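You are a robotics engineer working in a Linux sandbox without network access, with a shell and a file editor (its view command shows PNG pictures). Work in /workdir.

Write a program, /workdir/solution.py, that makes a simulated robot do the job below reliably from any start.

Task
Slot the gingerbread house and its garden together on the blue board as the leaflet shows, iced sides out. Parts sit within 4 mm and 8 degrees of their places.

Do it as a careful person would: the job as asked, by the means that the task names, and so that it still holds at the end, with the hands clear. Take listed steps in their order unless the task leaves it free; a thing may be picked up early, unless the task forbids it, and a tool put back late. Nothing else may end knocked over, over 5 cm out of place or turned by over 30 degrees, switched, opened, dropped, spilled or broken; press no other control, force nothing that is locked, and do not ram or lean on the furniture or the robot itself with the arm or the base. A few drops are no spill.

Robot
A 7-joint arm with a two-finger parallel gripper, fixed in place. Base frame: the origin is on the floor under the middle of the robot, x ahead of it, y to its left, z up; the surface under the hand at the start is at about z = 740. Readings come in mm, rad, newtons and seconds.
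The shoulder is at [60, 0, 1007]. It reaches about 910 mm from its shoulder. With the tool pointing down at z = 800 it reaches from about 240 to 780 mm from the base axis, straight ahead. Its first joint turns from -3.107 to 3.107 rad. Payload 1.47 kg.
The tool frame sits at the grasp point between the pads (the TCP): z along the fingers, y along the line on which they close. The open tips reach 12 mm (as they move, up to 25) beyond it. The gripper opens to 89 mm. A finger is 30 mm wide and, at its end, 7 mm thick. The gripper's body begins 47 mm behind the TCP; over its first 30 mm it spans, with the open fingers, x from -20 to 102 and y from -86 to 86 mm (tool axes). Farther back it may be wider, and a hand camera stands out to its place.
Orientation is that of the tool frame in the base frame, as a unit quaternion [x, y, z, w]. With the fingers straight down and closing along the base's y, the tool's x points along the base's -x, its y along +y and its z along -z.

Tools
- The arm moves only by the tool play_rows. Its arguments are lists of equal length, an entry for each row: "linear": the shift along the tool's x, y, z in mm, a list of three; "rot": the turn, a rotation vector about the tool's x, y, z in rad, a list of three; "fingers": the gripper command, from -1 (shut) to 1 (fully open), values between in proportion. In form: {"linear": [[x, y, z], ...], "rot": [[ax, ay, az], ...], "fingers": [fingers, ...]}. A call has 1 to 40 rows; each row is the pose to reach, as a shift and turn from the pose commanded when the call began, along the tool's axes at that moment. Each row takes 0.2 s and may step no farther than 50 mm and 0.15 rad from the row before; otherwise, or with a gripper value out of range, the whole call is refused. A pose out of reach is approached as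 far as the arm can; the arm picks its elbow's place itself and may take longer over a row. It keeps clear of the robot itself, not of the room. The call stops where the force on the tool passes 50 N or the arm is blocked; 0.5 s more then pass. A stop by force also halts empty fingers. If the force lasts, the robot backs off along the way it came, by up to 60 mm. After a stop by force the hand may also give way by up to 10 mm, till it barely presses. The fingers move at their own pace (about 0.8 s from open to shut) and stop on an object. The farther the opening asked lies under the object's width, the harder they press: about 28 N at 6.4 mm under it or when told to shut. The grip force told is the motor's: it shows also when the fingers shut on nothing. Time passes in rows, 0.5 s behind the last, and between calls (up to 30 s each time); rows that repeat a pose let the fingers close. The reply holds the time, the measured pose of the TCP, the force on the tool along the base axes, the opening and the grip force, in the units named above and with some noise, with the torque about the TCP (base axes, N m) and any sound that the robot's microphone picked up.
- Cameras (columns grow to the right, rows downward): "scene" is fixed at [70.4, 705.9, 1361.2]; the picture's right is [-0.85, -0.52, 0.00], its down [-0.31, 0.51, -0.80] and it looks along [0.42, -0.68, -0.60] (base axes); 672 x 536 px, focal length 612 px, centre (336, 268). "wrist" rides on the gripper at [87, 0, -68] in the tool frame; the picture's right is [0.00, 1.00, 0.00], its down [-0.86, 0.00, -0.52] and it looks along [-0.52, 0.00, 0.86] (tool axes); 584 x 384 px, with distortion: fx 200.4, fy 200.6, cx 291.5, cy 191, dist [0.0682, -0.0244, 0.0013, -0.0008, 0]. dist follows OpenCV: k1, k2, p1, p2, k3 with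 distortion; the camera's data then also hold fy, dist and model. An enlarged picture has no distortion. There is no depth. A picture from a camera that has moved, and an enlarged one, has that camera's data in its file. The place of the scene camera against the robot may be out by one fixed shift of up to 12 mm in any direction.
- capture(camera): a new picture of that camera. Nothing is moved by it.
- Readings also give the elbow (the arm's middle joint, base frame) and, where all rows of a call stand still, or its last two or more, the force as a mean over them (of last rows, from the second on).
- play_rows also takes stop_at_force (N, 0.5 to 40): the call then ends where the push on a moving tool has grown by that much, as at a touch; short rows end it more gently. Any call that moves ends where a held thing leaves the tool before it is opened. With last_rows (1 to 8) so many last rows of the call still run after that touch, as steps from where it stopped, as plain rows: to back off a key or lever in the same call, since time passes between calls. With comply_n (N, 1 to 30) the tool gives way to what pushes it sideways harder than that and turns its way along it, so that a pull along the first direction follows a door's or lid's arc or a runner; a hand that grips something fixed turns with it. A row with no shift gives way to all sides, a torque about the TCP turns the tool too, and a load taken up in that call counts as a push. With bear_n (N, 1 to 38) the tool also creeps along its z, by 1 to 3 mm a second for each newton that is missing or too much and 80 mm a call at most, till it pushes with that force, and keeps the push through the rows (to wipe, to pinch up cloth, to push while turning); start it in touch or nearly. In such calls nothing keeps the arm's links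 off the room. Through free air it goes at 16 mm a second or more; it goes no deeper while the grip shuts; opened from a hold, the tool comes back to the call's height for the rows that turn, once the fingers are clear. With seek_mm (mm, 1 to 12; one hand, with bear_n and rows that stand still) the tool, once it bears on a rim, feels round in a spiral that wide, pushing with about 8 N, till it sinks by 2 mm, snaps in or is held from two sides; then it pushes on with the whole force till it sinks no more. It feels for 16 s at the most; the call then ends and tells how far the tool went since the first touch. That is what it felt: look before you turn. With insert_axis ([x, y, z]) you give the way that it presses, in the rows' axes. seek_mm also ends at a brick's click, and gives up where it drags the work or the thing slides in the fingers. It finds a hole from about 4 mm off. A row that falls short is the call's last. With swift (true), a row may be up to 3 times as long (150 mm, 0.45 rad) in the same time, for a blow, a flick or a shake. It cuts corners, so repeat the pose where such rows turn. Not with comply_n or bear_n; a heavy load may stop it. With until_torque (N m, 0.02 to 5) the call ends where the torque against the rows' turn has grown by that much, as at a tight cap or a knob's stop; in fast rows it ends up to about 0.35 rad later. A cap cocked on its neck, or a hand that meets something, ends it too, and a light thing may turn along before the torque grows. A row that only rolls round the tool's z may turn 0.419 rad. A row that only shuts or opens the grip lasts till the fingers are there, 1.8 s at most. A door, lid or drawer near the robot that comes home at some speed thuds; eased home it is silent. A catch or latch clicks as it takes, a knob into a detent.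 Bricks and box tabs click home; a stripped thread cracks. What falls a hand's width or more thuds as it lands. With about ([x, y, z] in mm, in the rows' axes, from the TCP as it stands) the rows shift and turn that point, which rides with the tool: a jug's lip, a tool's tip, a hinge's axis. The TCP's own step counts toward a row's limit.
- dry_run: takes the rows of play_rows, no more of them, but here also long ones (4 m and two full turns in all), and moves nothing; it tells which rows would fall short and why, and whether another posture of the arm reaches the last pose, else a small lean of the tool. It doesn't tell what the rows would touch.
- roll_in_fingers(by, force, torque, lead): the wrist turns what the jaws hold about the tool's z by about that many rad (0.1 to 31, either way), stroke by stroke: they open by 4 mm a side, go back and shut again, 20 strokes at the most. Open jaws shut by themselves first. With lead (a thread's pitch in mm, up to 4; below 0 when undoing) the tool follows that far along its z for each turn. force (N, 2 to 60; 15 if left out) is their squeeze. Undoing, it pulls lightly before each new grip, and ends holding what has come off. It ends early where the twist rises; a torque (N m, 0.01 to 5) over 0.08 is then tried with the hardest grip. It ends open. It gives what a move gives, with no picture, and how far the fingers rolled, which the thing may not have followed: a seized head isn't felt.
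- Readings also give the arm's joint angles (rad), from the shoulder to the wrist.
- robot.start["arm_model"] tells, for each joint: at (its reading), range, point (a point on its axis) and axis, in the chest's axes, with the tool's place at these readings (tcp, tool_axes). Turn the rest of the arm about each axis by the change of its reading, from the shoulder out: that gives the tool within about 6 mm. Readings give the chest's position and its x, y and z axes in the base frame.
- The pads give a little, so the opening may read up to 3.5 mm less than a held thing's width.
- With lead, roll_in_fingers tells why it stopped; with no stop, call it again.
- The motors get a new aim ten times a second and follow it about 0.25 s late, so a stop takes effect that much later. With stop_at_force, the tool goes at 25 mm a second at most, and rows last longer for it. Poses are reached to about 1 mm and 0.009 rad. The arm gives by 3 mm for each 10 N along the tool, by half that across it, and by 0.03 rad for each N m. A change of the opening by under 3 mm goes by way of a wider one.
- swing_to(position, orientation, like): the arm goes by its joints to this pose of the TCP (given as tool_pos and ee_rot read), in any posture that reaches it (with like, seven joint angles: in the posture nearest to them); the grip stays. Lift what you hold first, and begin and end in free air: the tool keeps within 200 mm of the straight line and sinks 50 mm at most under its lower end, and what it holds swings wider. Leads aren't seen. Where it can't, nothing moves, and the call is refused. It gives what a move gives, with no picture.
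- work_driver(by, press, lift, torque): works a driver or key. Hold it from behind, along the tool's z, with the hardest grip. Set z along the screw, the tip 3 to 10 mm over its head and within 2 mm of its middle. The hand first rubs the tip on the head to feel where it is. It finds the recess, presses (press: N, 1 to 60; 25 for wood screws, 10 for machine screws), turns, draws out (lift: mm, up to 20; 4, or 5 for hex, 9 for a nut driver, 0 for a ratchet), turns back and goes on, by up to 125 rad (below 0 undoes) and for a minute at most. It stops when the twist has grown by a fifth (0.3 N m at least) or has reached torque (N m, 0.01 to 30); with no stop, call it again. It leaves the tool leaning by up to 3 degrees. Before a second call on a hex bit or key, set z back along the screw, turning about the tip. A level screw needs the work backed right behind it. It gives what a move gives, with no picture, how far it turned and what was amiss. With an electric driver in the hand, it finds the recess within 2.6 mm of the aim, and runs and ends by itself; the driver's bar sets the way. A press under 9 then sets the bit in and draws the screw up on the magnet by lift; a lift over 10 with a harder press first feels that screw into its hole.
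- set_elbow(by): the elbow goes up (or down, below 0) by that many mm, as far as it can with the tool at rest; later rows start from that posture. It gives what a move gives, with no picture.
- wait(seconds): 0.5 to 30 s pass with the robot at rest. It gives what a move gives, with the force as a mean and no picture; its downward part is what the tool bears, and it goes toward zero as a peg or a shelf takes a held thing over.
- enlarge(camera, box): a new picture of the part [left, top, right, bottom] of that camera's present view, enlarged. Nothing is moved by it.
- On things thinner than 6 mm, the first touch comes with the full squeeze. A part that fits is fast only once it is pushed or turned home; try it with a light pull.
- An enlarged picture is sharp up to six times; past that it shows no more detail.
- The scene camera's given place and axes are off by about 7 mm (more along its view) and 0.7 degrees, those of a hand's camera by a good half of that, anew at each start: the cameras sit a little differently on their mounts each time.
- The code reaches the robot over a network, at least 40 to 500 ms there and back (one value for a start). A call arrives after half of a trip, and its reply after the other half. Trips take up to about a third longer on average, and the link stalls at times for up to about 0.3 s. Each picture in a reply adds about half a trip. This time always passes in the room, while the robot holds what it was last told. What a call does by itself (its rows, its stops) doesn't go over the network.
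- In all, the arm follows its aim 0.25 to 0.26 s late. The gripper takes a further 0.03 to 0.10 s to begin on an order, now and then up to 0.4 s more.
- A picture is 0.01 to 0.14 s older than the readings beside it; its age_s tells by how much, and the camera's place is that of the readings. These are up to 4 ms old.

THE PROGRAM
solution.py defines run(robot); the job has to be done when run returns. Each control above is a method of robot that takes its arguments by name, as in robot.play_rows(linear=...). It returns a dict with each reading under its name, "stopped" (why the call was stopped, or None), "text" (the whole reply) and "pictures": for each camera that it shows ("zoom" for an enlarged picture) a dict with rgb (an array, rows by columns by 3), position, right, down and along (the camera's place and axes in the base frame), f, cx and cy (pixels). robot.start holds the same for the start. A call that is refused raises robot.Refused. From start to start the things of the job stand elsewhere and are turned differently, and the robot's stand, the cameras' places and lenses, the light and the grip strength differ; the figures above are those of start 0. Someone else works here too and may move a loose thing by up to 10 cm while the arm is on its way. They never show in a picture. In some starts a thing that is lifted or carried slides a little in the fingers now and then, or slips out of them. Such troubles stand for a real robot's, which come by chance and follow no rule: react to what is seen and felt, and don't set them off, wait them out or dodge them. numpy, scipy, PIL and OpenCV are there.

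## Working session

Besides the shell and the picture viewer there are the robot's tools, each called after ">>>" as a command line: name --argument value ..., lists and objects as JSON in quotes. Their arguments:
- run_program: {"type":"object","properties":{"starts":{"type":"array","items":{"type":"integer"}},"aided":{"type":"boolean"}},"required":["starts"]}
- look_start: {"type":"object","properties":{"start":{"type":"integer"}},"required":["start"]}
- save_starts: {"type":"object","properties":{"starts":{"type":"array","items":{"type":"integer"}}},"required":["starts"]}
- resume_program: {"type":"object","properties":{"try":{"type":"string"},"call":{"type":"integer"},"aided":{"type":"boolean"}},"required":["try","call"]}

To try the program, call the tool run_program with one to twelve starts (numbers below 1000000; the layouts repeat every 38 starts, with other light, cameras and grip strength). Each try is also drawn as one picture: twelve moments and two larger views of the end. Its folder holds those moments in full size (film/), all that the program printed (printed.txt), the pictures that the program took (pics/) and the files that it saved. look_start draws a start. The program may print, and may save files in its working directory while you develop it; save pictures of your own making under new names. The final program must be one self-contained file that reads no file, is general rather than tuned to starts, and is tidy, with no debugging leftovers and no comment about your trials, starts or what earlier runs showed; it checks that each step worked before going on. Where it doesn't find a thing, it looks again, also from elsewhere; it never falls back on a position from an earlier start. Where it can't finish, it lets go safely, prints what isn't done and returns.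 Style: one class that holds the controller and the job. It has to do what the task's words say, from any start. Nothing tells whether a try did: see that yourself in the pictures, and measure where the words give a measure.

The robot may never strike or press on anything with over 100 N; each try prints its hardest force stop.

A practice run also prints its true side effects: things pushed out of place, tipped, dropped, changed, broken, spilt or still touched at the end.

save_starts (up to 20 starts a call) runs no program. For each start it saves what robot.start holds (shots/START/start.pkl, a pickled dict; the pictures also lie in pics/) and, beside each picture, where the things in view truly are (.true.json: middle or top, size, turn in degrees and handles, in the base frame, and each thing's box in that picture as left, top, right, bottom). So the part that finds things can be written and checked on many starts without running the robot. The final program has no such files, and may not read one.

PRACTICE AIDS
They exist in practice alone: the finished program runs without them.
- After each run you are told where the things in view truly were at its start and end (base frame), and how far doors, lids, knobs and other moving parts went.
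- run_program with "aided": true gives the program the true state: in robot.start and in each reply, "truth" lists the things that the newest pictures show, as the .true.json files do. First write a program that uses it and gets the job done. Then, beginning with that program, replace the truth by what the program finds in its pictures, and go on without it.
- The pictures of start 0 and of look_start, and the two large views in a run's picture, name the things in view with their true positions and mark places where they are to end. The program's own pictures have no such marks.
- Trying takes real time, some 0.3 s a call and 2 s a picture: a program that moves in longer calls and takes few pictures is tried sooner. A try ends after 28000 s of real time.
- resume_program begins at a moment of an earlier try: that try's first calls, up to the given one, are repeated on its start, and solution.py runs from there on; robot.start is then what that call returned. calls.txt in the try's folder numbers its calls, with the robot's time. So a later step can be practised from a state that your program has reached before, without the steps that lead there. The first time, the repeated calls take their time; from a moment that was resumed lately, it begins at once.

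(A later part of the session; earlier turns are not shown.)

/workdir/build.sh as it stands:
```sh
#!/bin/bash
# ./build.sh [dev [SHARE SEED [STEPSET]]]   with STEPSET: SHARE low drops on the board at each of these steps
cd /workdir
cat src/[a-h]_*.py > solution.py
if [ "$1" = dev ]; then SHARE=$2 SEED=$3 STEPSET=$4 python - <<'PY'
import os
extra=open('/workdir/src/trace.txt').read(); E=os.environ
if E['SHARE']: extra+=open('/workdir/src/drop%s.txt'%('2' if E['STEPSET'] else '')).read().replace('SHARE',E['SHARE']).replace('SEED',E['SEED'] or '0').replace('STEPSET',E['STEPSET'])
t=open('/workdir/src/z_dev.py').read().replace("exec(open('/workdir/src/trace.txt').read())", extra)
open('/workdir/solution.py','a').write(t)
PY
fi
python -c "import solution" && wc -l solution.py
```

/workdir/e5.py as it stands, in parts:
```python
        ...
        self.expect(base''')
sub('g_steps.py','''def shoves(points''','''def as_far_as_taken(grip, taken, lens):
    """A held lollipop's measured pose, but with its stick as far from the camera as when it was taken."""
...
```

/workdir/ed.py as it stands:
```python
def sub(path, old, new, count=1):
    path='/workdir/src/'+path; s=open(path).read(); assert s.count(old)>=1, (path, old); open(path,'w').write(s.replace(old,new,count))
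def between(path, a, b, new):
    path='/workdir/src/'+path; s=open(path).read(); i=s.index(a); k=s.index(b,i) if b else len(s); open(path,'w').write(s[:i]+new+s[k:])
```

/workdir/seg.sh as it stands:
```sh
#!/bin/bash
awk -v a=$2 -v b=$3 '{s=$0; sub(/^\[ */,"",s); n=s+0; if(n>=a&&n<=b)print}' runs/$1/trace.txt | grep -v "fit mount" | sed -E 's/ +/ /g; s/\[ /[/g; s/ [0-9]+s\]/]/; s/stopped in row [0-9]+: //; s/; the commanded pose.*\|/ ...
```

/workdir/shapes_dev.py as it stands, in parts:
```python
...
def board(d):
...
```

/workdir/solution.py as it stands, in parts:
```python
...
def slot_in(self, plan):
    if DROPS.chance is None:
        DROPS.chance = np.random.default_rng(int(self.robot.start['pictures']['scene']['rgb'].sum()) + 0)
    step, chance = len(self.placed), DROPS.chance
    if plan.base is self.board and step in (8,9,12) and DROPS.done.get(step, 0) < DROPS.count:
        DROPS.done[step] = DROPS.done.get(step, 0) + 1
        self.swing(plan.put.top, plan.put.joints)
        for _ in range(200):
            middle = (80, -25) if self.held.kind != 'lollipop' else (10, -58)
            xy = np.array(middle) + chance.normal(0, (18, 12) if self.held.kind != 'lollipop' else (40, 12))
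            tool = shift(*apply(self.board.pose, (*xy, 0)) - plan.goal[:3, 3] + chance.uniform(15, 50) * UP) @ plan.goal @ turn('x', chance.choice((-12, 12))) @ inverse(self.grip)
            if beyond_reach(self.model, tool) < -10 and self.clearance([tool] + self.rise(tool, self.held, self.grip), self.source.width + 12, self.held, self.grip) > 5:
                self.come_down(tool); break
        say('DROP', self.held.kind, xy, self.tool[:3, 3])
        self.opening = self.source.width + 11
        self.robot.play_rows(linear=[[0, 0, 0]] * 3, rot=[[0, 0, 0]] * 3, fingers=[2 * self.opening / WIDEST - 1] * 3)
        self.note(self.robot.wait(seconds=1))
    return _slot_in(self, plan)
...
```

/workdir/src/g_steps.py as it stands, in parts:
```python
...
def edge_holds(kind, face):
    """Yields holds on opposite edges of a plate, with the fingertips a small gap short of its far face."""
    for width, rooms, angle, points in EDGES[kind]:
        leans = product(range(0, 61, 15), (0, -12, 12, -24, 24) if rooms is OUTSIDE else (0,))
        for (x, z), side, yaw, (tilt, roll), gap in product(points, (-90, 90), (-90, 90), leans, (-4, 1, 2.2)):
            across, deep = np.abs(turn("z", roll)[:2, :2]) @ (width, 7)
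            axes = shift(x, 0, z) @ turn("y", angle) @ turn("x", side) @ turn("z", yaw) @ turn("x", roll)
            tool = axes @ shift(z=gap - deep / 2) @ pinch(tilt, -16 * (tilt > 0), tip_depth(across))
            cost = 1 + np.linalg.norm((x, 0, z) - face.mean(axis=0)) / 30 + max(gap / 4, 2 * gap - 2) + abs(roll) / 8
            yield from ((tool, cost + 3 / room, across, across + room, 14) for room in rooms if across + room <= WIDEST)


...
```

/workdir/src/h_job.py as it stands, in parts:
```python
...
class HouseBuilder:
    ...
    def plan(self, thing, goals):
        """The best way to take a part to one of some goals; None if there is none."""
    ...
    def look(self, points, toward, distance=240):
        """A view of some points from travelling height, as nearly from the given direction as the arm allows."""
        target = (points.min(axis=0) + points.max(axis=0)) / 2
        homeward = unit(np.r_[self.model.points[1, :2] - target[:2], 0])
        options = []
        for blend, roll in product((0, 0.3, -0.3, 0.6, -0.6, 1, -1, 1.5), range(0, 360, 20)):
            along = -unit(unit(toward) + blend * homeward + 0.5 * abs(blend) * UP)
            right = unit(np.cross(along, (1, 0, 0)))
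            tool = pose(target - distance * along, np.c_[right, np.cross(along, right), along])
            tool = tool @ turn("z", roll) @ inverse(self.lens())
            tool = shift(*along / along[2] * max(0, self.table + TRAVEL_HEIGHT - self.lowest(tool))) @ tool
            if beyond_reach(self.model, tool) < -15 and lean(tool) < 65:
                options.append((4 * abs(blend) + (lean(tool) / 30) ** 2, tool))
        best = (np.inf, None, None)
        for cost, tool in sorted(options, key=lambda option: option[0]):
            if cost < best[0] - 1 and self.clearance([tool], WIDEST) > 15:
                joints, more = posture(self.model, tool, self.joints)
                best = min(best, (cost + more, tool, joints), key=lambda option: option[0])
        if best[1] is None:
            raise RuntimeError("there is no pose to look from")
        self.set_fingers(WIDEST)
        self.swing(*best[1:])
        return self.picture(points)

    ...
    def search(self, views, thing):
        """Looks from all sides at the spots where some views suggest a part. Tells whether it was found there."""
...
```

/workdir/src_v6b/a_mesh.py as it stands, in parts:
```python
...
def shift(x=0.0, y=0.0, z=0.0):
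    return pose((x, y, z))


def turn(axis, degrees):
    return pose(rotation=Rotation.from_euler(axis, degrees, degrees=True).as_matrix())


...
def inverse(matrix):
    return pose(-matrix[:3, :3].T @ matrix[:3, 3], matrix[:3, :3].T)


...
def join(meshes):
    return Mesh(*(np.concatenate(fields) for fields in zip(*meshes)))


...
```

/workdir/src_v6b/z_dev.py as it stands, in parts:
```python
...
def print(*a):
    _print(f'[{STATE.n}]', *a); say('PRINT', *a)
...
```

>>> run_program --starts '[81,92,99,24]' --aided true

```text
start 81: the program ran to its end; ended at 1471 s after 816 calls; force stops 0; side effects: none; picture: runs/042_start81/film.png
truly, at the start (base frame, mm): house board middle [477.0, -43.0, 754.0], turned 13.0 degrees; gingerbread side wall middle [442.0, 197.0, 784.0], turned -88.0 degrees; gingerbread gable middle [559.0, 200.0, 800.0], turned -88.0 degrees; gingerbread roof panel middle [647.0, 377.0, 753.0], turned -105.0 degrees; striped lollipop middle [643.0, -246.0, 748.0], turned -16.0 degrees; gingerbread side wall middle [499.0, 198.0, 784.0], turned -88.0 degrees; gingerbread gable middle [620.0, 202.0, 800.0], turned -88.0 degrees; gingerbread roof panel middle [521.0, -465.0, 753.0], turned 93.0 degrees; striped lollipop middle [633.0, -404.0, 748.0], turned 137.0 degrees; chimney ridge middle [477.0, -307.0, 784.0], turned -95.0 degrees; biscuit door middle [425.0, -249.0, 775.0], turned -95.0 degrees; gingerbread fence middle [418.0, -331.0, 770.0], turned -95.0 degrees; short tree half middle [541.0, -272.0, 780.0], turned -95.0 degrees; tall tree half middle [533.0, -352.0, 792.0], turned -95.0 degrees; biscuit rack middle [510.0, -310.0, 753.0], turned -95.0 degrees
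truly, at the end (base frame, mm): house board middle [477.0, -43.0, 754.0], turned 13.0 degrees; gingerbread side wall middle [404.0, -37.0, 786.0], turned -77.0 degrees; gingerbread gable middle [452.0, -66.0, 802.0], turned 14.0 degrees; gingerbread roof panel middle [397.0, -37.0, 840.0], turned 13.0 degrees; striped lollipop middle [427.0, -126.0, 786.0], turned 166.0 degrees; gingerbread side wall middle [482.0, -18.0, 786.0], turned 103.0 degrees; gingerbread gable middle [433.0, 11.0, 802.0], turned -166.0 degrees; gingerbread roof panel middle [487.0, -15.0, 840.0], turned -167.0 degrees; striped lollipop middle [499.0, -109.0, 786.0], turned 178.0 degrees; chimney ridge middle [443.0, -27.0, 866.0], turned 103.0 degrees; biscuit door middle [453.0, -74.0, 777.0], turned 13.0 degrees; gingerbread fence middle [566.0, -89.0, 772.0], turned 14.0 degrees; short tree half middle [552.0, 11.0, 782.0], turned -166.0 degrees; tall tree half middle [551.0, 11.0, 794.0], turned 103.0 degrees; biscuit rack middle [509.0, -310.0, 753.0], turned -95.0 degrees; biscuit rack middle [531.0, 199.0, 751.0], turned -88.0 degrees
[268] Part 9: the short tree slipped out of the fingers
[339] Part 10: the tall tree slipped out of the fingers
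[547] Part 13: the fence slipped out of the fingers
[645] Part 13: the fence slipped out of the fingers
[722] Part 13: the fence slipped out of the fingers
[816] The house and its garden stand.

start 92: the program ran to its end; ended at 1221 s after 601 calls; force stops 0; side effects: none; picture: runs/042_start92/film.png
truly, at the start (base frame, mm): house board middle [588.0, 4.0, 754.0], turned -87.0 degrees; gingerbread side wall middle [460.0, 284.0, 784.0], turned -104.0 degrees; gingerbread gable middle [574.0, 256.0, 800.0], turned -104.0 degrees; gingerbread roof panel middle [665.0, 418.0, 753.0], turned 89.0 degrees; striped lollipop middle [769.0, -248.0, 748.0], turned 16.0 degrees; gingerbread side wall middle [515.0, 271.0, 784.0], turned -104.0 degrees; gingerbread gable middle [633.0, 242.0, 800.0], turned -104.0 degrees; gingerbread roof panel middle [528.0, -452.0, 753.0], turned 8.0 degrees; striped lollipop middle [779.0, -43.0, 748.0], turned 29.0 degrees; chimney ridge middle [599.0, -260.0, 784.0], turned -102.0 degrees; biscuit door middle [554.0, -196.0, 775.0], turned -102.0 degrees; gingerbread fence middle [536.0, -277.0, 770.0], turned -102.0 degrees; short tree half middle [666.0, -234.0, 780.0], turned -102.0 degrees; tall tree half middle [649.0, -312.0, 792.0], turned -102.0 degrees; biscuit rack middle [631.0, -267.0, 753.0], turned -102.0 degrees
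truly, at the end (base frame, mm): house board middle [588.0, 4.0, 754.0], turned -87.0 degrees; gingerbread side wall middle [606.0, 75.0, 786.0], turned -177.0 degrees; gingerbread gable middle [568.0, 33.0, 802.0], turned -87.0 degrees; gingerbread roof panel middle [605.0, 81.0, 840.0], turned 93.0 degrees; striped lollipop middle [521.0, -6.0, 786.0], turned 155.0 degrees; gingerbread side wall middle [610.0, -5.0, 786.0], turned 3.0 degrees; gingerbread gable middle [648.0, 38.0, 802.0], turned 93.0 degrees; gingerbread roof panel middle [609.0, -11.0, 840.0], turned 93.0 degrees; striped lollipop middle [517.0, 66.0, 786.0], turned 124.0 degrees; chimney ridge middle [608.0, 35.0, 866.0], turned -177.0 degrees; biscuit door middle [561.0, 33.0, 777.0], turned -87.0 degrees; gingerbread fence middle [526.0, -76.0, 772.0], turned -87.0 degrees; short tree half middle [627.0, -79.0, 782.0], turned 93.0 degrees; tall tree half middle [627.0, -79.0, 794.0], turned -176.0 degrees; biscuit rack middle [547.0, 263.0, 751.0], turned -104.0 degrees; biscuit rack middle [630.0, -267.0, 753.0], turned -102.0 degrees
[273] Part 9: the short tree slipped out of the fingers
[347] Part 10: the tall tree slipped out of the fingers
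[535] Part 13: the fence slipped out of the fingers
[600] The house and its garden stand.

start 99: the program ran to its end; ended at 1188 s after 682 calls; force stops 0; side effects: none; picture: runs/042_start99/film.png
truly, at the start (base frame, mm): house board middle [491.0, 8.0, 754.0], turned -83.0 degrees; gingerbread side wall middle [471.0, 248.0, 784.0], turned -91.0 degrees; gingerbread gable middle [588.0, 247.0, 800.0], turned -91.0 degrees; gingerbread roof panel middle [506.0, 414.0, 753.0], turned -14.0 degrees; striped lollipop middle [722.0, -303.0, 748.0], turned 23.0 degrees; gingerbread side wall middle [528.0, 248.0, 784.0], turned -91.0 degrees; gingerbread gable middle [649.0, 246.0, 800.0], turned -91.0 degrees; gingerbread roof panel middle [528.0, -442.0, 753.0], turned -176.0 degrees; striped lollipop middle [681.0, -157.0, 754.0], turned -34.0 degrees; chimney ridge middle [534.0, -234.0, 784.0], turned -95.0 degrees; biscuit door middle [481.0, -176.0, 775.0], turned -95.0 degrees; gingerbread fence middle [475.0, -259.0, 770.0], turned -95.0 degrees; short tree half middle [597.0, -198.0, 780.0], turned -95.0 degrees; tall tree half middle [591.0, -278.0, 792.0], turned -95.0 degrees; biscuit rack middle [561.0, 247.0, 751.0], turned -91.0 degrees
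truly, at the end (base frame, mm): house board middle [491.0, 8.0, 754.0], turned -83.0 degrees; gingerbread side wall middle [504.0, 80.0, 786.0], turned -173.0 degrees; gingerbread gable middle [469.0, 36.0, 802.0], turned -83.0 degrees; gingerbread roof panel middle [504.0, 86.0, 840.0], turned -83.0 degrees; striped lollipop middle [424.0, -5.0, 786.0], turned 144.0 degrees; gingerbread side wall middle [513.0, 1.0, 786.0], turned 7.0 degrees; gingerbread gable middle [549.0, 45.0, 802.0], turned 97.0 degrees; gingerbread roof panel middle [513.0, -6.0, 840.0], turned -83.0 degrees; striped lollipop middle [415.0, 66.0, 786.0], turned 49.0 degrees; chimney ridge middle [510.0, 40.0, 866.0], turned -173.0 degrees; biscuit door middle [460.0, 36.0, 777.0], turned -84.0 degrees; gingerbread fence middle [434.0, -75.0, 772.0], turned -83.0 degrees; short tree half middle [535.0, -72.0, 782.0], turned 97.0 degrees; tall tree half middle [536.0, -73.0, 794.0], turned -174.0 degrees; biscuit rack middle [561.0, 247.0, 751.0], turned -91.0 degrees; biscuit rack middle [567.0, -236.0, 753.0], turned -95.0 degrees
[206] Part 7: the fingers didn't shut on the roof
[218] Part 7: the roof isn't where it was
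[334] Part 9: the short tree slipped out of the fingers
[408] Part 10: the tall tree slipped out of the fingers
[615] Part 13: the fence slipped out of the fingers
[680] The house and its garden stand.

start 24: the program ran to its end; ended at 1492 s after 805 calls; force stops 0; side effects: none; picture: runs/042_start24/film.png
truly, at the start (base frame, mm): house board middle [468.0, -43.0, 754.0], turned 174.0 degrees; gingerbread side wall middle [497.0, 206.0, 784.0], turned -100.0 degrees; gingerbread gable middle [613.0, 185.0, 800.0], turned -100.0 degrees; gingerbread roof panel middle [440.0, 381.0, 753.0], turned -137.0 degrees; striped lollipop middle [607.0, -365.0, 748.0], turned 90.0 degrees; gingerbread side wall middle [554.0, 196.0, 784.0], turned -100.0 degrees; gingerbread gable middle [673.0, 175.0, 800.0], turned -100.0 degrees; gingerbread roof panel middle [555.0, -540.0, 753.0], turned -120.0 degrees; striped lollipop middle [504.0, -395.0, 754.0], turned 179.0 degrees; chimney ridge middle [454.0, -280.0, 784.0], turned -115.0 degrees; biscuit door middle [424.0, -208.0, 775.0], turned -115.0 degrees; gingerbread fence middle [389.0, -283.0, 770.0], turned -115.0 degrees; short tree half middle [525.0, -268.0, 780.0], turned -115.0 degrees; tall tree half middle [492.0, -341.0, 792.0], turned -115.0 degrees; biscuit rack middle [484.0, -294.0, 753.0], turned -115.0 degrees
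truly, at the end (base frame, mm): house board middle [468.0, -43.0, 754.0], turned 174.0 degrees; gingerbread side wall middle [535.0, -73.0, 786.0], turned 83.0 degrees; gingerbread gable middle [500.0, -29.0, 802.0], turned 174.0 degrees; gingerbread roof panel middle [449.0, -63.0, 840.0], turned -7.0 degrees; striped lollipop middle [542.0, 16.0, 786.0], turned 37.0 degrees; gingerbread side wall middle [455.0, -65.0, 786.0], turned -97.0 degrees; gingerbread gable middle [490.0, -108.0, 802.0], turned -6.0 degrees; gingerbread roof panel middle [541.0, -73.0, 840.0], turned -7.0 degrees; striped lollipop middle [470.0, 25.0, 786.0], turned 55.0 degrees; chimney ridge middle [495.0, -69.0, 866.0], turned -97.0 degrees; biscuit door middle [501.0, -20.0, 777.0], turned 173.0 degrees; gingerbread fence middle [400.0, 31.0, 772.0], turned 174.0 degrees; short tree half middle [378.0, -68.0, 782.0], turned -6.0 degrees; tall tree half middle [378.0, -69.0, 794.0], turned 83.0 degrees; biscuit rack middle [586.0, 191.0, 751.0], turned -100.0 degrees; leaflet middle [782.0, -140.0, 873.0], turned -86.0 degrees
[271] Part 9: the short tree slipped out of the fingers
[341] Part 9: the short tree slipped out of the fingers
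[442] Part 10: the tall tree slipped out of the fingers
[630] Part 13: the fence slipped out of the fingers
[674] Part 13: the fingers didn't shut on the fence
[681] Part 13: the fence isn't where it was
[803] The house and its garden stand.
```

```bash
cd /workdir; for r in 81 92 99 24; do echo == $r; grep -E "DROP|  plan |PRINT|STOPPED: [^s]|REFUSED play" runs/042_start$r/trace.txt | sed -n '/DROP/,$p' | sed -E 's/ +/ /g' | cut -c1-150; done
```

```text
== 81
[266 481s] DROP short tree [ 83.36 -18.38] [563.2 -51.4 820.7]
[268 484s] PRINT Part 9: the short tree slipped out of the fingers
[303 534s] plan 0.0 to board w 7 open 21 back 0.0 at [-0. 0. 50.] lean 0 0 out [ 0. 0. 60.]
[330 574s] plan 0.0 to board w 7 open 21 back 0.0 at [-0. 0. 89.] lean 0 0 out [ 0. 0. 60.]
[339 596s] swing_to STOPPED: the held thing left the tool; the commanded pose is now the measured one | [561.2, -273.3, 1013.4] [0.9, 1.1, 0.3] 0.0
[339 596s] PRINT Part 10: the tall tree slipped out of the fingers
[373 647s] plan 6.8 to garden rack w 52.0 open 64 back -14.0 at [ 0. 20. 35.] lean 45 45 out [ 0. 1. 60.]
[402 701s] plan 0.0 to board w 7 open 21 back 0.0 at [ 0. -0. 89.] lean 0 0 out [-0. 0. 60.]
[432 753s] plan 5.4 to [374. 378.] w 5 open 12 back 0.0 at [-25. 0. -25.] lean 12 13 out [ 0. 0. 60.]
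[475 836s] plan 3.4 to board w 22.8 open 33 back 0.0 at [-19. 0. 8.] lean 40 40 out [ 0. 0. 60.]
[507 891s] plan 5.1 to board w 22.8 open 33 back 0.0 at [-20. 0. 5.] lean 32 49 out [ 0. 0. 60.]
[535 936s] plan 0.0 to board w 7 open 21 back 0.0 at [-0. 0. 41.] lean 1 0 out [ 1. 0. 60.]
[545 958s] DROP fence [107.29 -22.45] [584.6 -31.3 838.2]
[547 960s] PRINT Part 13: the fence slipped out of the fingers
[582 1010s] plan 13.0 to [382. 381.] w 72.0 open 83 back -14.0 at [ -0. -22. 9.] lean 45 11 out [40. 0. 60.]
[635 1130s] plan 8.3 to garden rack w 72.0 open 83 back -14.0 at [ -0. -20. 28.] lean 59 30 out [-0. 0. 60.]
[645 1157s] PRINT Part 13: the fence slipped out of the fingers
[679 1210s] plan 4.5 to [388. 392.] w 40.0 open 51 back -14.0 at [ -9. -22. 20.] lean 18 0 out [15. -6. 58.]
[707 1280s] plan 8.6 to garden rack w 72.0 open 83 back -14.0 at [ 0. -20. 28.] lean 58 30 out [-0. 0. 60.]
[722 1310s] PRINT Part 13: the fence slipped out of the fingers
[756 1364s] plan 13.7 to garden rack w 71.88200908855832 open 83 back -14.0 at [ -3. -14. 27.] lean 46 45 out [ 4. 2. 60.]
[786 1422s] plan 0.0 to board w 7 open 21 back 0.0 at [-0. -0. 41.] lean 0 0 out [-0. 0. 60.]
[816 1471s] PRINT The house and its garden stand.
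== 92
[271 551s] DROP short tree [ 82.27 -30.6 ] [551.7 -82.3 832.3]
[273 555s] PRINT Part 9: the short tree slipped out of the fingers
[308 616s] plan 0.0 to board w 7 open 21 back 0.0 at [-0. -0. 50.] lean 0 0 out [ 0. 0. 60.]
[335 667s] plan 0.6 to board w 7 open 21 back 0.0 at [-0. -0. 89.] lean 0 0 out [-0. 0. 60.]
[345 698s] DROP tall tree [ 95.87 -28.48] [563. -76.1 886. ]
[347 701s] PRINT Part 10: the tall tree slipped out of the fingers
[382 763s] plan 0.6 to board w 7 open 21 back 0.0 at [-0. -0. 89.] lean 0 0 out [ 0. 0. 60.]
[412 824s] plan 0.8 to [ 467. -187.] w 22.8 open 33 back 0.0 at [-20. 0. 8.] lean 16 15 out [ 0. 0. 60.]
[438 891s] plan 4.3 to board w 22.8 open 33 back 0.0 at [-20. -0. 5.] lean 32 48 out [ 0. 0. 60.]
[468 954s] plan 1.7 to [ 467. -187.] w 22.8 open 33 back 0.0 at [-21. 0. 5.] lean 24 23 out [ 0. 0. 60.]
[494 1020s] plan 4.0 to board w 22.8 open 33 back 0.0 at [-19. 0. 8.] lean 40 40 out [ 0. 0. 60.]
[523 1075s] plan 0.0 to board w 7 open 21 back 0.0 at [-0. -0. 41.] lean 1 0 out [-1. 0. 60.]
[533 1099s] DROP fence [ 85.64 -26.06] [558.8 -83.8 837.4]
[535 1103s] PRINT Part 13: the fence slipped out of the fingers
[570 1163s] plan 5.5 to board w 7 open 21 back 0.0 at [ 6. -0. 46.] lean 30 30 out [-1. 0. 60.]
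[600 1220s] PRINT The house and its garden stand.
== 99
[332 575s] DROP short tree [ 85.72 -15.71] [495.9 -77.7 821.6]
[334 578s] PRINT Part 9: the short tree slipped out of the fingers
[369 632s] plan 0.0 to board w 7 open 21 back 0.0 at [-0. -0. 50.] lean 1 0 out [-1. 0. 60.]
[396 676s] plan 0.6 to board w 7 open 21 back 0.0 at [-0. -0. 89.] lean 0 0 out [ 0. -0. 60.]
[406 706s] DROP tall tree [123.45 -20.96] [479.8 -97.9 869.5]
[408 709s] PRINT Part 10: the tall tree slipped out of the fingers
[443 762s] plan 6.2 to garden rack w 52.0 open 64 back -14.0 at [ -0. -20. 35.] lean 33 45 out [ 1. 0. 60.]
[472 819s] plan 0.6 to board w 7 open 21 back 0.0 at [-0. -0. 89.] lean 1 0 out [-1. 0. 60.]
[502 874s] plan 2.9 to board w 22.8 open 33 back 0.0 at [-19. 0. 9.] lean 32 37 out [ 0. 0. 60.]
[532 932s] plan 3.2 to [ 426. -429.] w 22.8 open 33 back 0.0 at [-20. 1. 7.] lean 16 16 out [ 0. 0. 60.]
[576 1009s] plan 3.2 to board w 22.8 open 33 back 0.0 at [-19. -0. 8.] lean 40 40 out [ 0. 0. 60.]
[603 1059s] plan 0.0 to board w 7 open 21 back 0.0 at [-0. -0. 41.] lean 1 0 out [-1. 0. 60.]
[613 1080s] DROP fence [ 90.39 -39.42] [467.7 -85.8 837.9]
[615 1083s] PRINT Part 13: the fence slipped out of the fingers
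[650 1136s] plan 1.7 to board w 7 open 21 back 0.0 at [-0. 0. 41.] lean 1 0 out [-1. -0. 60.]
[680 1188s] PRINT The house and its garden stand.
== 24
[269 461s] DROP short tree [ 96.48 -24.79] [372.4 -18. 824.5]
[271 464s] PRINT Part 9: the short tree slipped out of the fingers
[306 514s] plan 7.4 to [395. 360.] w 60.0 open 71 back -14.0 at [ 0. -22. 30.] lean 20 15 out [ 2. 15. 58.]
[332 591s] plan 9.1 to wall rack w 52.0 open 64 back -14.0 at [ 0. -25. 35.] lean 44 45 out [-0. 0. 60.]
[341 614s] swing_to STOPPED: the held thing left the tool; the commanded pose is now the measured one | [395.3, 304.7, 980.5] [-0.2, 0.7, 0.0] 0.0
[341 614s] PRINT Part 9: the short tree slipped out of the fingers
[375 663s] plan 9.5 to wall rack w 52.0 open 64 back -14.0 at [-0. 25. 35.] lean 45 45 out [ 0. 0. 60.]
[403 711s] plan 1.3 to board w 7 open 21 back 0.0 at [-0. -0. 50.] lean 0 0 out [ 0. -0. 60.]
[430 760s] plan 0.0 to board w 7 open 21 back 0.0 at [-0. 0. 89.] lean 0 0 out [-0. 0. 60.]
[440 783s] DROP tall tree [ 78.86 -42.05] [375.5 9.8 878.1]
[442 786s] PRINT Part 10: the tall tree slipped out of the fingers
[477 839s] plan 5.2 to wall rack w 40.0 open 54 back -14.0 at [-0. 18. 65.] lean 15 30 out [ -3. -15. 58.]
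[503 892s] plan 0.0 to board w 7 open 21 back 0.0 at [-0. 0. 89.] lean 0 0 out [ 0. -0. 60.]
[533 947s] plan 0.0 to [373. 340.] w 22.8 open 33 back 0.0 at [-16. -0. 3.] lean 0 1 out [ 0. 0. 60.]
[560 1006s] plan 4.2 to board w 22.8 open 33 back 0.0 at [-20. 0. 8.] lean 40 41 out [ 0. 0. 60.]
[591 1057s] plan 3.1 to board w 22.8 open 33 back 0.0 at [-20. 0. 6.] lean 24 45 out [ 0. 0. 60.]
[618 1105s] plan 1.1 to board w 7 open 21 back 0.0 at [-0. 0. 41.] lean 0 0 out [-0. 0. 60.]
[628 1129s] DROP fence [119.88 -42.06] [352.2 3.6 821.8]
[630 1132s] PRINT Part 13: the fence slipped out of the fingers
[665 1181s] plan 6.6 to [373. 354.] w 40.0 open 51 back -14.0 at [ 36. -25. 20.] lean 15 15 out [ 0. 1. 60.]
[674 1230s] PRINT Part 13: the fingers didn't shut on the fence
[681 1243s] PRINT Part 13: the fence isn't where it was
[714 1290s] plan 8.9 to [370. 352.] w 72.0 open 83 back -14.0 at [ -0. -16. 25.] lean 31 11 out [-0. -0. 60.]
[740 1382s] plan 8.4 to wall rack w 72.0 open 83 back -14.0 at [ -0. -20. 28.] lean 59 30 out [-0. 0. 60.]
[773 1437s] plan 1.1 to board w 7 open 21 back 0.0 at [-0. 0. 41.] lean 0 0 out [ 0. 0. 60.]
[803 1492s] PRINT The house and its garden stand.
```

```bash
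cd /workdir; ./seg.sh 042_start81 635 646; echo; ./seg.sh 042_start81 707 723; echo;  ./seg.sh 042_start99 198 222; echo; ./seg.sh 042_start24 665 682
```

```text
[635] fit fence moved [-0.16 -0.17 0.01] [-0.24 0.1 0.33] sup 0.97/0.99 truth-fit [0.8 0.7 -1.2]
[635] icing fence 0.134 1935 expected True
[635] plan_move fence
[635] plan 8.3 to garden rack w 72.0 open 83 back -14.0 at [-0. -20. 28.] lean 59 30 out [-0. 0. 60.]
[635] pick fence
[641] fit fence moved [-0.07 0.09 0.02] [0.02 0.05 -0.02] sup 0.95/0.93 truth-fit [0.8 0.7 -1.1]
[642] follow {'stop_at_force': 5} True err [1.11 -0.55 -0.99] F [0.1, -0.2, 0.0] w 82.7 0.1
[643] follow {} True err [0.91 -0.45 0.51] F [-0.4, -0.5, 2.6] w 72.1 28.4
[644] slot_in 
[645] !! slot_in RuntimeError('the fence slipped out of the fingers')
[645] !! do_step RuntimeError('the fence slipped out of the fingers')
[645] PRINT Part 13: the fence slipped out of the fingers
[645] track_down fence
[645] examine fence
[646] TEXT heard: thud

[707] fit fence moved [0.13 0.14 -0.16] [-1.14 0.08 -0.27] sup 0.97/0.98 truth-fit [0.8 0.4 -0.9]
[707] icing fence 0.131 1930 expected True
[707] plan_move fence
[707] plan 8.6 to garden rack w 72.0 open 83 back -14.0 at [0. -20. 28.] lean 58 30 out [-0. 0. 60.]
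[707] pick fence
[718] fit fence moved [-0.15 0.08 0.15] [0.4 0.07 0.08] sup 0.92/0.91 truth-fit [0.8 0.6 -1. ]
[719] follow {'stop_at_force': 5} True err [0.7 0.11 1.23] F [0.3, -0.4, -0.4] w 82.6 0.0
[720] follow {} True err [0.5 0.01 1.23] F [0.2, -0.6, 0.6] w 72.3 27.5
[721] slot_in 
[722] !! slot_in RuntimeError('the fence slipped out of the fingers')
[722] !! do_step RuntimeError('the fence slipped out of the fingers')
[722] PRINT Part 13: the fence slipped out of the fingers
[722] track_down fence
[722] examine fence
[723] TEXT heard: thud

[201] fit roof moved [-0.08 -0.03 0.1 ] [0.07 -0.04 -0. ] sup 0.93/0.87 truth-fit [0.2 0. 0.4]
[202] follow {'stop_at_force': 5} True err [0.93 -0.76 -0.32] F [0.3, -0.3, 0.1] w 33.0 0.1
[203] follow {'stop_at_force': 2} True err [0.09 0.15 -0.42] F [0.3, -0.2, 0.0] w 33.0 0.1
[204] follow {} True err [0.09 0.25 -0.32] F [-0.7, -0.1, -0.6] w 0.0 19.3
[206] !! pick RuntimeError("the fingers didn't shut on the roof")
[206] !! do_step RuntimeError("the fingers didn't shut on the roof")
[206] PRINT Part 7: the fingers didn't shut on the roof
[206] do_step 6
[206] inspect roof
[206] examine roof
[218] fit roof moved [-1.75 4.01 1.51] [0.32 -0.59 -0.14] sup 0.06/0.06 truth-fit [81.3 29.3 -1.1]
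[218] !! inspect RuntimeError("the roof isn't where it was")
[218] !! do_step RuntimeError("the roof isn't where it was")
[218] PRINT Part 7: the roof isn't where it was
[218] track_down roof
[218] examine roof

[665] fit fence moved [-0.24 0.16 0.04] [0.19 0.09 0.11] sup 0.98/0.96 truth-fit [0.4 -0.3 -0.4]
[665] icing fence 0.129 1920 expected True
[665] plan_move fence
[665] plan 6.6 to [373. 354.] w 40.0 open 51 back -14.0 at [36. -25. 20.] lean 15 15 out [0. 1. 60.]
[665] pick fence
[670] fit fence moved [-0.02 -0.1 -0.05] [-0.28 -0.04 -0.49] sup 0.98/0.98 truth-fit [0.3 -0.4 -0.4]
[671] follow {'stop_at_force': 5} True err [-0.35 0.41 0.07] F [0.7, -0.4, 0.0] w 50.9 0.0
[672] follow {} True err [-0.35 0.41 0.27] F [0.2, -0.5, 0.4] w 0.0 21.8
[674] !! pick RuntimeError("the fingers didn't shut on the fence")
[674] !! do_step RuntimeError("the fingers didn't shut on the fence")
[674] PRINT Part 13: the fingers didn't shut on the fence
[674] do_step 12
[674] inspect fence
[674] examine fence
[681] fit fence moved [-1.28 -2.18 -2.3 ] [-2.49 2.84 -1.21] sup 0.10/0.09 truth-fit [15.8 -3.7 -1.7]
[681] !! inspect RuntimeError("the fence isn't where it was")
[681] !! do_step RuntimeError("the fence isn't where it was")
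[681] PRINT Part 13: the fence isn't where it was
[681] track_down fence
[681] examine fence
```

```bash
cd /workdir; cat > t45.py <<'E'
import glob,re,collections,sys
S=collections.defaultdict(lambda:[0,0,0,0,[]])
for f in sorted(glob.glob('runs/0[2-9]*/trace.txt')):
    if int(f[5:8])<int(sys.argv[1]): continue
    cur=None; kind=None
    for l in open(f):
        m=re.search(r'\]\s+plan_move (.*)',l)
        if m: kind=m.group(1).strip()
        m=re.search(r'plan [\d.]+ to (.*) w ([\d.]+) open (\d+) back (-?[\d.]+) at \[(.*?)\] lean (\d+) (\d+)',l)
        if m:
            w=float(m.group(2)); back=float(m.group(4)); lean=int(m.group(6))
            key=('edge %d'%(15*round(lean/15)) if back else 'face' if w==7 and int(m.group(3))==17 else 'stick' if w==5 else kind if kind in('roof','lollipop','door') else 'plate')
            cur=key; S[key][0]+=1; n=l[1:4]
        if 'DROP' in l: cur=None
        if cur and 'PRINT' in l:
            if 'slipped' in l: S[cur][1]+=1; S[cur][4].append(f'{f[5:8]}_{f[14:-10]}:{n}{kind[:2]}{w:.0f}')
            elif "didn't shut" in l: S[cur][2]+=1
            else: S[cur][3]+=1
            cur=None
for k,v in sorted(S.items()): print(k,v[:4],' '.join(v[4]) if k[:4] in('edge','face','stic') else '')
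E
python t45.py 24
```

```text
door [88, 0, 0, 7] 
edge 0 [8, 0, 0, 0] 
edge 15 [16, 1, 1, 2] 031_29:407ri36
edge 30 [33, 0, 0, 10] 
edge 45 [24, 2, 0, 6] 031_29:453ri24 042_24:332sh52
edge 60 [7, 3, 0, 1] 032_34:296ro76 042_81:635fe72 042_81:707fe72
face [8, 0, 0, 1] 
lollipop [177, 3, 0, 12] 
plate [648, 18, 0, 77] 
roof [178, 7, 7, 14] 
stick [5, 0, 0, 0] 
```

```bash
cd /workdir; python - <<'E'
from ed import *
sub('g_steps.py','''+ max(gap / 4, 2 * gap - 2) + abs(roll) / 8
''','''+ max(gap / 4, 2 * gap - 2) + abs(roll) / 8
            cost += 4 * (tilt > 45)     # so steep a hold is weak
''')
between('drop2.txt',"            middle = (80","            if beyond_reach",'''            middle, tip = {'fence': ((70, -44), turn('x', -25)), 'short tree': ((78, -46), turn('x', -25)), 'tall tree': ((118, -16), turn('y', -25)),
                           'lollipop': ((50, -45), turn('z', chance.uniform(-60, 60)) @ turn('x', -20))}[self.held.kind]
            xy = np.array(middle) + chance.normal(0, (7, 3))
            local = inverse(self.board.pose) @ plan.goal; local[:2, 3] = 0
            tool = self.board.pose @ shift(*xy, chance.uniform(6, 10 + _ / 4)) @ tip @ turn('z', chance.uniform(-12, 12)) @ local @ inverse(self.grip)
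''')
sub('drop2.txt','self.held, self.grip) > 5','self.held, self.grip) > 2')
E
./build.sh dev 1 0 "(8,9,12)"
```

```text
2170 solution.py
```

>>> run_program --starts '[81,19,24]' --aided true

```text
start 81: the program ran to its end; ended at 1449 s after 772 calls; force stops 0; side effects: none; picture: runs/043_start81/film.png
truly, at the start (base frame, mm): house board middle [477.0, -43.0, 754.0], turned 13.0 degrees; gingerbread side wall middle [442.0, 197.0, 784.0], turned -88.0 degrees; gingerbread gable middle [559.0, 200.0, 800.0], turned -88.0 degrees; gingerbread roof panel middle [647.0, 377.0, 753.0], turned -105.0 degrees; striped lollipop middle [643.0, -246.0, 748.0], turned -16.0 degrees; gingerbread side wall middle [499.0, 198.0, 784.0], turned -88.0 degrees; gingerbread gable middle [620.0, 202.0, 800.0], turned -88.0 degrees; gingerbread roof panel middle [521.0, -465.0, 753.0], turned 93.0 degrees; striped lollipop middle [633.0, -404.0, 748.0], turned 137.0 degrees; chimney ridge middle [477.0, -307.0, 784.0], turned -95.0 degrees; biscuit door middle [425.0, -249.0, 775.0], turned -95.0 degrees; gingerbread fence middle [418.0, -331.0, 770.0], turned -95.0 degrees; short tree half middle [541.0, -272.0, 780.0], turned -95.0 degrees; tall tree half middle [533.0, -352.0, 792.0], turned -95.0 degrees; biscuit rack middle [510.0, -310.0, 753.0], turned -95.0 degrees
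truly, at the end (base frame, mm): house board middle [477.0, -43.0, 754.0], turned 13.0 degrees; gingerbread side wall middle [404.0, -37.0, 786.0], turned -77.0 degrees; gingerbread gable middle [452.0, -66.0, 802.0], turned 13.0 degrees; gingerbread roof panel middle [398.0, -37.0, 840.0], turned 13.0 degrees; striped lollipop middle [428.0, -125.0, 786.0], turned 177.0 degrees; gingerbread side wall middle [482.0, -18.0, 786.0], turned 103.0 degrees; gingerbread gable middle [434.0, 12.0, 802.0], turned -166.0 degrees; gingerbread roof panel middle [488.0, -17.0, 840.0], turned 13.0 degrees; striped lollipop middle [498.0, -107.0, 786.0], turned 176.0 degrees; chimney ridge middle [443.0, -26.0, 866.0], turned 104.0 degrees; biscuit door middle [453.0, -75.0, 777.0], turned 13.0 degrees; gingerbread fence middle [566.0, -90.0, 772.0], turned 13.0 degrees; short tree half middle [553.0, 11.0, 782.0], turned -167.0 degrees; tall tree half middle [553.0, 10.0, 794.0], turned -77.0 degrees; biscuit rack middle [509.0, -310.0, 753.0], turned -95.0 degrees; biscuit rack middle [532.0, 199.0, 751.0], turned -88.0 degrees
[197] Part 7: the roof isn't where it was
[314] Part 9: the short tree slipped out of the fingers
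[359] Part 9: the short tree slipped out of the fingers
[443] Part 10: the tall tree slipped out of the fingers
[635] Part 13: the fence slipped out of the fingers
[768] The house and its garden stand.

start 19: the program ran to its end; ended at 1533 s after 834 calls; force stops 0; side effects: none; picture: runs/043_start19/film.png
truly, at the start (base frame, mm): house board middle [507.0, -27.0, 754.0], turned -165.0 degrees; gingerbread side wall middle [526.0, 192.0, 784.0], turned -87.0 degrees; gingerbread gable middle [643.0, 198.0, 800.0], turned -87.0 degrees; gingerbread roof panel middle [726.0, 368.0, 753.0], turned -19.0 degrees; striped lollipop middle [408.0, -309.0, 752.0], turned -60.0 degrees; gingerbread side wall middle [583.0, 195.0, 784.0], turned -87.0 degrees; gingerbread gable middle [704.0, 201.0, 800.0], turned -87.0 degrees; gingerbread roof panel middle [610.0, -478.0, 753.0], turned 108.0 degrees; striped lollipop middle [423.0, -382.0, 748.0], turned -93.0 degrees; chimney ridge middle [497.0, -282.0, 784.0], turned -78.0 degrees; biscuit door middle [431.0, -242.0, 775.0], turned -78.0 degrees; gingerbread fence middle [448.0, -323.0, 770.0], turned -78.0 degrees; short tree half middle [548.0, -230.0, 780.0], turned -78.0 degrees; tall tree half middle [564.0, -308.0, 792.0], turned -78.0 degrees; biscuit rack middle [616.0, 197.0, 751.0], turned -87.0 degrees
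truly, at the end (base frame, mm): house board middle [507.0, -27.0, 754.0], turned -165.0 degrees; gingerbread side wall middle [581.0, -31.0, 786.0], turned 105.0 degrees; gingerbread gable middle [532.0, -2.0, 802.0], turned -166.0 degrees; gingerbread roof panel middle [498.0, -52.0, 840.0], turned -165.0 degrees; striped lollipop middle [552.0, 56.0, 786.0], turned -44.0 degrees; gingerbread side wall middle [503.0, -51.0, 786.0], turned -75.0 degrees; gingerbread gable middle [553.0, -80.0, 802.0], turned 14.0 degrees; gingerbread roof panel middle [587.0, -29.0, 840.0], turned -165.0 degrees; striped lollipop middle [483.0, 38.0, 786.0], turned 16.0 degrees; chimney ridge middle [543.0, -40.0, 866.0], turned -75.0 degrees; biscuit door middle [529.0, 6.0, 777.0], turned -165.0 degrees; gingerbread fence middle [416.0, 17.0, 772.0], turned -165.0 degrees; short tree half middle [433.0, -83.0, 782.0], turned -165.0 degrees; tall tree half middle [434.0, -84.0, 794.0], turned 105.0 degrees; biscuit rack middle [616.0, 197.0, 751.0], turned -87.0 degrees; leaflet middle [807.0, -164.0, 873.0], turned -92.0 degrees
[264] Part 9: the short tree slipped out of the fingers
[356] Part 9: the short tree slipped out of the fingers
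[378] Part 9: the short tree slipped out of the fingers
[470] Part 10: the tall tree slipped out of the fingers
[613] Part 12: the lollipop doesn't show in the fingers as it should
[697] Part 13: the fence slipped out of the fingers
[834] The house and its garden stand.

start 24: the program ran to its end; ended at 1502 s after 789 calls; force stops 0; side effects: none; picture: runs/043_start24/film.png
truly, at the start (base frame, mm): house board middle [468.0, -43.0, 754.0], turned 174.0 degrees; gingerbread side wall middle [497.0, 206.0, 784.0], turned -100.0 degrees; gingerbread gable middle [613.0, 185.0, 800.0], turned -100.0 degrees; gingerbread roof panel middle [440.0, 381.0, 753.0], turned -137.0 degrees; striped lollipop middle [607.0, -365.0, 748.0], turned 90.0 degrees; gingerbread side wall middle [554.0, 196.0, 784.0], turned -100.0 degrees; gingerbread gable middle [673.0, 175.0, 800.0], turned -100.0 degrees; gingerbread roof panel middle [555.0, -540.0, 753.0], turned -120.0 degrees; striped lollipop middle [504.0, -395.0, 754.0], turned 179.0 degrees; chimney ridge middle [454.0, -280.0, 784.0], turned -115.0 degrees; biscuit door middle [424.0, -208.0, 775.0], turned -115.0 degrees; gingerbread fence middle [389.0, -283.0, 770.0], turned -115.0 degrees; short tree half middle [525.0, -268.0, 780.0], turned -115.0 degrees; tall tree half middle [492.0, -341.0, 792.0], turned -115.0 degrees; biscuit rack middle [484.0, -294.0, 753.0], turned -115.0 degrees
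truly, at the end (base frame, mm): house board middle [468.0, -43.0, 754.0], turned 174.0 degrees; gingerbread side wall middle [535.0, -74.0, 786.0], turned 84.0 degrees; gingerbread gable middle [500.0, -29.0, 802.0], turned 174.0 degrees; gingerbread roof panel middle [450.0, -63.0, 840.0], turned 174.0 degrees; striped lollipop middle [469.0, 25.0, 786.0], turned 67.0 degrees; gingerbread side wall middle [456.0, -64.0, 786.0], turned -96.0 degrees; gingerbread gable middle [491.0, -109.0, 802.0], turned -7.0 degrees; gingerbread roof panel middle [542.0, -74.0, 840.0], turned -6.0 degrees; striped lollipop middle [540.0, 17.0, 786.0], turned 24.0 degrees; chimney ridge middle [496.0, -69.0, 866.0], turned -96.0 degrees; biscuit door middle [501.0, -20.0, 777.0], turned 173.0 degrees; gingerbread fence middle [400.0, 31.0, 772.0], turned 173.0 degrees; short tree half middle [378.0, -68.0, 782.0], turned -6.0 degrees; tall tree half middle [378.0, -68.0, 794.0], turned 83.0 degrees; biscuit rack middle [586.0, 190.0, 751.0], turned -100.0 degrees; leaflet middle [782.0, -140.0, 873.0], turned -86.0 degrees
[40] Part 1: the wall slipped out of the fingers
[41] Part 1: a move fell short: stopped in row 4: the held thing left the tool; the commanded pose is now the measured one
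[273] Part 9: the short tree slipped out of the fingers
[311] Part 9: the arm didn't get to where it should
[313] Part 9: the arm didn't get to where it should
[323] Part 9: the arm didn't get to where it should
[371] Part 9: the short tree slipped out of the fingers
[495] Part 10: the tall tree slipped out of the fingers
[541] Part 10: the garden rack isn't where it was
[715] Part 13: the fence slipped out of the fingers
[780] The house and its garden stand.
```

```bash
cd /workdir; cp -r src src_v7; for r in 81 19 24; do echo == $r; grep -E "DROP|  plan |PRINT|bear_n|REFUSED play" runs/043_start$r/trace.txt | sed -n '/DROP/,$p' | grep -v "open 21 back 0.0\|w 22.8" | sed -E 's/ +/ /g' | cut -c1-150; done; ./seg.sh 043_start24 305 325; ./seg.sh 043_start24 36 44
```

```text
== 81
[312 574s] DROP short tree [ 81.86 -47.05] [564.1 -51.6 805.5]
[314 577s] PRINT Part 9: the short tree slipped out of the fingers
[349 629s] plan 12.5 to [396. 413.] w 60.0 open 64 back -14.0 at [-7. 24. 30.] lean 30 12 out [ 0. -0. 60.]
[359 680s] PRINT Part 9: the short tree slipped out of the fingers
[376 710s] plan 8.2 to garden rack w 52.0 open 64 back -14.0 at [ 0. 25. 27.] lean 29 60 out [-0. 0. 60.]
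[441 839s] DROP tall tree [110.93 -15.36] [551.3 -42.5 841.9]
[443 842s] PRINT Part 10: the tall tree slipped out of the fingers
[478 896s] plan 5.3 to garden rack w 40.0 open 54 back -14.0 at [ 0. 21. 58.] lean 2 45 out [ 0. -0. 60.]
[534 994s] plan 5.0 to [374. 394.] w 5 open 12 back 0.0 at [-21. -0. -27.] lean 0 1 out [ 0. 0. 60.]
[633 1190s] DROP fence [ 87.54 -43.76] [567.3 -48.9 840.2]
[635 1193s] PRINT Part 13: the fence slipped out of the fingers
[670 1242s] plan None
[670 1242s] plan shove ('drag', array([69.28, 40. , 0. ]), array([573.98, -54.11, 796.1 ]), np.float64(0.0))
[675 1291s] follow {'stop_at_force': 6, 'bear_n': 2.5} True err [ 0.14 -0.49 -13.8 ] F [0.2, 0.0, 0.1] w 0.0 23.1
[710 1342s] plan 10.6 to garden rack w 72.0 open 83 back -14.0 at [ 0. 22. 27.] lean 44 45 out [ 0. 0. 60.]
[768 1449s] PRINT The house and its garden stand.
== 19
[262 490s] DROP short tree [ 81.95 -45.86] [422.2 -27.2 803.8]
[264 493s] PRINT Part 9: the short tree slipped out of the fingers
[299 547s] plan 20.8 to [414. 359.] w 60.0 open 71 back -14.0 at [ 0. 22. -3.] lean 61 24 out [ 0. 40. 60.]
[348 664s] plan 9.1 to garden rack w 52.0 open 64 back -14.0 at [ 0. -25. 35.] lean 45 45 out [-0. 0. 60.]
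[356 684s] PRINT Part 9: the short tree slipped out of the fingers
[370 705s] plan 8.9 to garden rack w 52.0 open 64 back -14.0 at [ 0. -25. 27.] lean 29 60 out [-0. 0. 60.]
[378 726s] PRINT Part 9: the short tree slipped out of the fingers
[400 760s] plan 11.5 to garden rack w 52.0 open 64 back -14.0 at [ 0. -25. 35.] lean 44 45 out [-0. 0. 60.]
[468 895s] DROP tall tree [107.22 -15.34] [435.2 -28.1 841.9]
[470 898s] PRINT Part 10: the tall tree slipped out of the fingers
[505 955s] plan 5.6 to garden rack w 40.0 open 54 back -14.0 at [ 0. 21. 58.] lean 2 45 out [ 0. -0. 60.]
[613 1152s] PRINT Part 12: the lollipop doesn't show in the fingers as it should
[695 1297s] DROP fence [ 70.36 -48.66] [427.9 -17.4 841. ]
[697 1300s] PRINT Part 13: the fence slipped out of the fingers
[803 1471s] plan 3.9 to board w 21 open 33 back 0.0 at [ 3. 0. 38.] lean 25 23 out [ 4. 1. 48.]
[834 1533s] PRINT The house and its garden stand.
== 24
[271 469s] DROP short tree [ 78.13 -46.78] [392.2 -9. 806.2]
[273 472s] PRINT Part 9: the short tree slipped out of the fingers
[308 522s] plan 15.6 to [397. 358.] w 60.0 open 71 back -14.0 at [ 7. -25. 30.] lean 31 11 out [ 0. 0. 60.]
[311 561s] PRINT Part 9: the arm didn't get to where it should
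[313 563s] PRINT Part 9: the arm didn't get to where it should
[320 575s] plan 15.3 to [397. 358.] w 60.0 open 71 back -14.0 at [ 7. -25. 30.] lean 31 11 out [ 0. 0. 60.]
[323 610s] PRINT Part 9: the arm didn't get to where it should
[329 621s] plan 15.5 to [397. 358.] w 60.0 open 71 back -14.0 at [ 7. -25. 30.] lean 31 11 out [ 0. 0. 60.]
[362 728s] plan 9.9 to wall rack w 52.0 open 64 back -14.0 at [ -0. -25. 35.] lean 44 45 out [-0. 0. 60.]
[371 752s] PRINT Part 9: the short tree slipped out of the fingers
[405 803s] plan 3.9 to [396. 360.] w 60.0 open 71 back -14.0 at [-10. 19. 30.] lean 1 0 out [-0. -0. 60.]
[432 873s] plan 9.4 to wall rack w 52.0 open 64 back -14.0 at [ 0. 25. 35.] lean 45 45 out [-0. 0. 60.]
[495 990s] PRINT Part 10: the tall tree slipped out of the fingers
[529 1044s] plan 8.6 to garden rack w 7 open 17 back 0.0 at [24. -0. 67.] lean 45 60 out [-0. 0. 60.]
[541 1068s] PRINT Part 10: the garden rack isn't where it was
[562 1117s] plan 9.2 to wall rack w 7 open 17 back 0.0 at [30. 0. 62.] lean 60 45 out [-0. 0. 60.]
[713 1399s] DROP fence [ 85.6 -43.25] [385.5 -8.1 832.5]
[715 1402s] PRINT Part 13: the fence slipped out of the fingers
[750 1448s] plan 4.0 to board w 7 open 27 back 0.0 at [-0. -0. 41.] lean 3 0 out [ 1. 3. 60.]
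[780 1502s] PRINT The house and its garden stand.
[308] fit short tree moved [0.19 -0.08 0.08] [-0.04 0.04 0.66] sup 0.92/0.89 truth-fit [-0.2 -0.3 -1. ]
[308] plan_move short tree
[308] plan 15.6 to [397. 358.] w 60.0 open 71 back -14.0 at [7. -25. 30.] lean 31 11 out [0. 0. 60.]
[308] pick short tree
[308] REFUSED swing_to it found no way there; nothing moved {'position': [479.76589439583904, -69.6606220551127, 1233.0357781254656], 'like'
[310] swing_to STOPPED: the arm was blocked | [450.8, -0.9, 1129.9] [-0.8, 0.6, -0.2] 88.7
[311] !! pick RuntimeError("the arm didn't get to where it should")
[311] !! do_step RuntimeError("the arm didn't get to where it should")
[311] PRINT Part 9: the arm didn't get to where it should
[311] do_step 8
[311] inspect short tree
[311] examine short tree
[312] swing_to STOPPED: the arm was blocked (forearm on the robot's body) | [451.0, -0.8, 1130.5] [-0.2, -0.2, -0.1] 88.7
[313] !! examine RuntimeError("the arm didn't get to where it should")
[313] !! inspect RuntimeError("the arm didn't get to where it should")
[313] !! do_step RuntimeError("the arm didn't get to where it should")
[313] PRINT Part 9: the arm didn't get to where it should
[313] do_step 8
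[313] inspect short tree
[313] examine short tree
[320] fit short tree moved [-0. 0.09 -0.12] [0.21 -0.02 -0.17] sup 0.90/0.89 truth-fit [-0.2 -0.4 -1.1]
[320] plan_move short tree
[320] plan 15.3 to [397. 358.] w 60.0 open 71 back -14.0 at [7. -25. 30.] lean 31 11 out [0. 0. 60.]
[320] pick short tree
[322] swing_to STOPPED: the arm was blocked | [521.3, -25.6, 1126.8] [-0.3, 0.5, -0.7] 88.7
[323] !! pick RuntimeError("the arm didn't get to where it should")
[323] !! do_step RuntimeError("the arm didn't get to where it should")
[323] PRINT Part 9: the arm didn't get to where it should
[323] do_step 8
[323] inspect short tree
[323] examine short tree
[36] line_up board
[39] slide -0.2 truth-fit [-0.2 -0. -0.9]
[39] fit board moved [0.37 -0.04 0.11] [0. -0. -0.07] sup 0.95/0.95 at [468. -43. 753.]
[39] fit wall moved [0.11 -0. 0.03] [-0. -0.04 0.01] sup 1.00/1.00 truth-fit [-0.2 -0.1 -0.9]
[40] !! slot_in RuntimeError('the wall slipped out of the fingers')
[40] !! do_step RuntimeError('the wall slipped out of the fingers')
[40] PRINT Part 1: the wall slipped out of the fingers
[41] play_rows STOPPED: the held thing left the tool | [537.1, -73.8, 881.9] [0.9, 0.1, 1.4] 0.3
[41] PRINT Part 1: a move fell short: the held thing left the tool; the commanded pose is now the measured one
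[42] track_down wall
[42] examine wall
```

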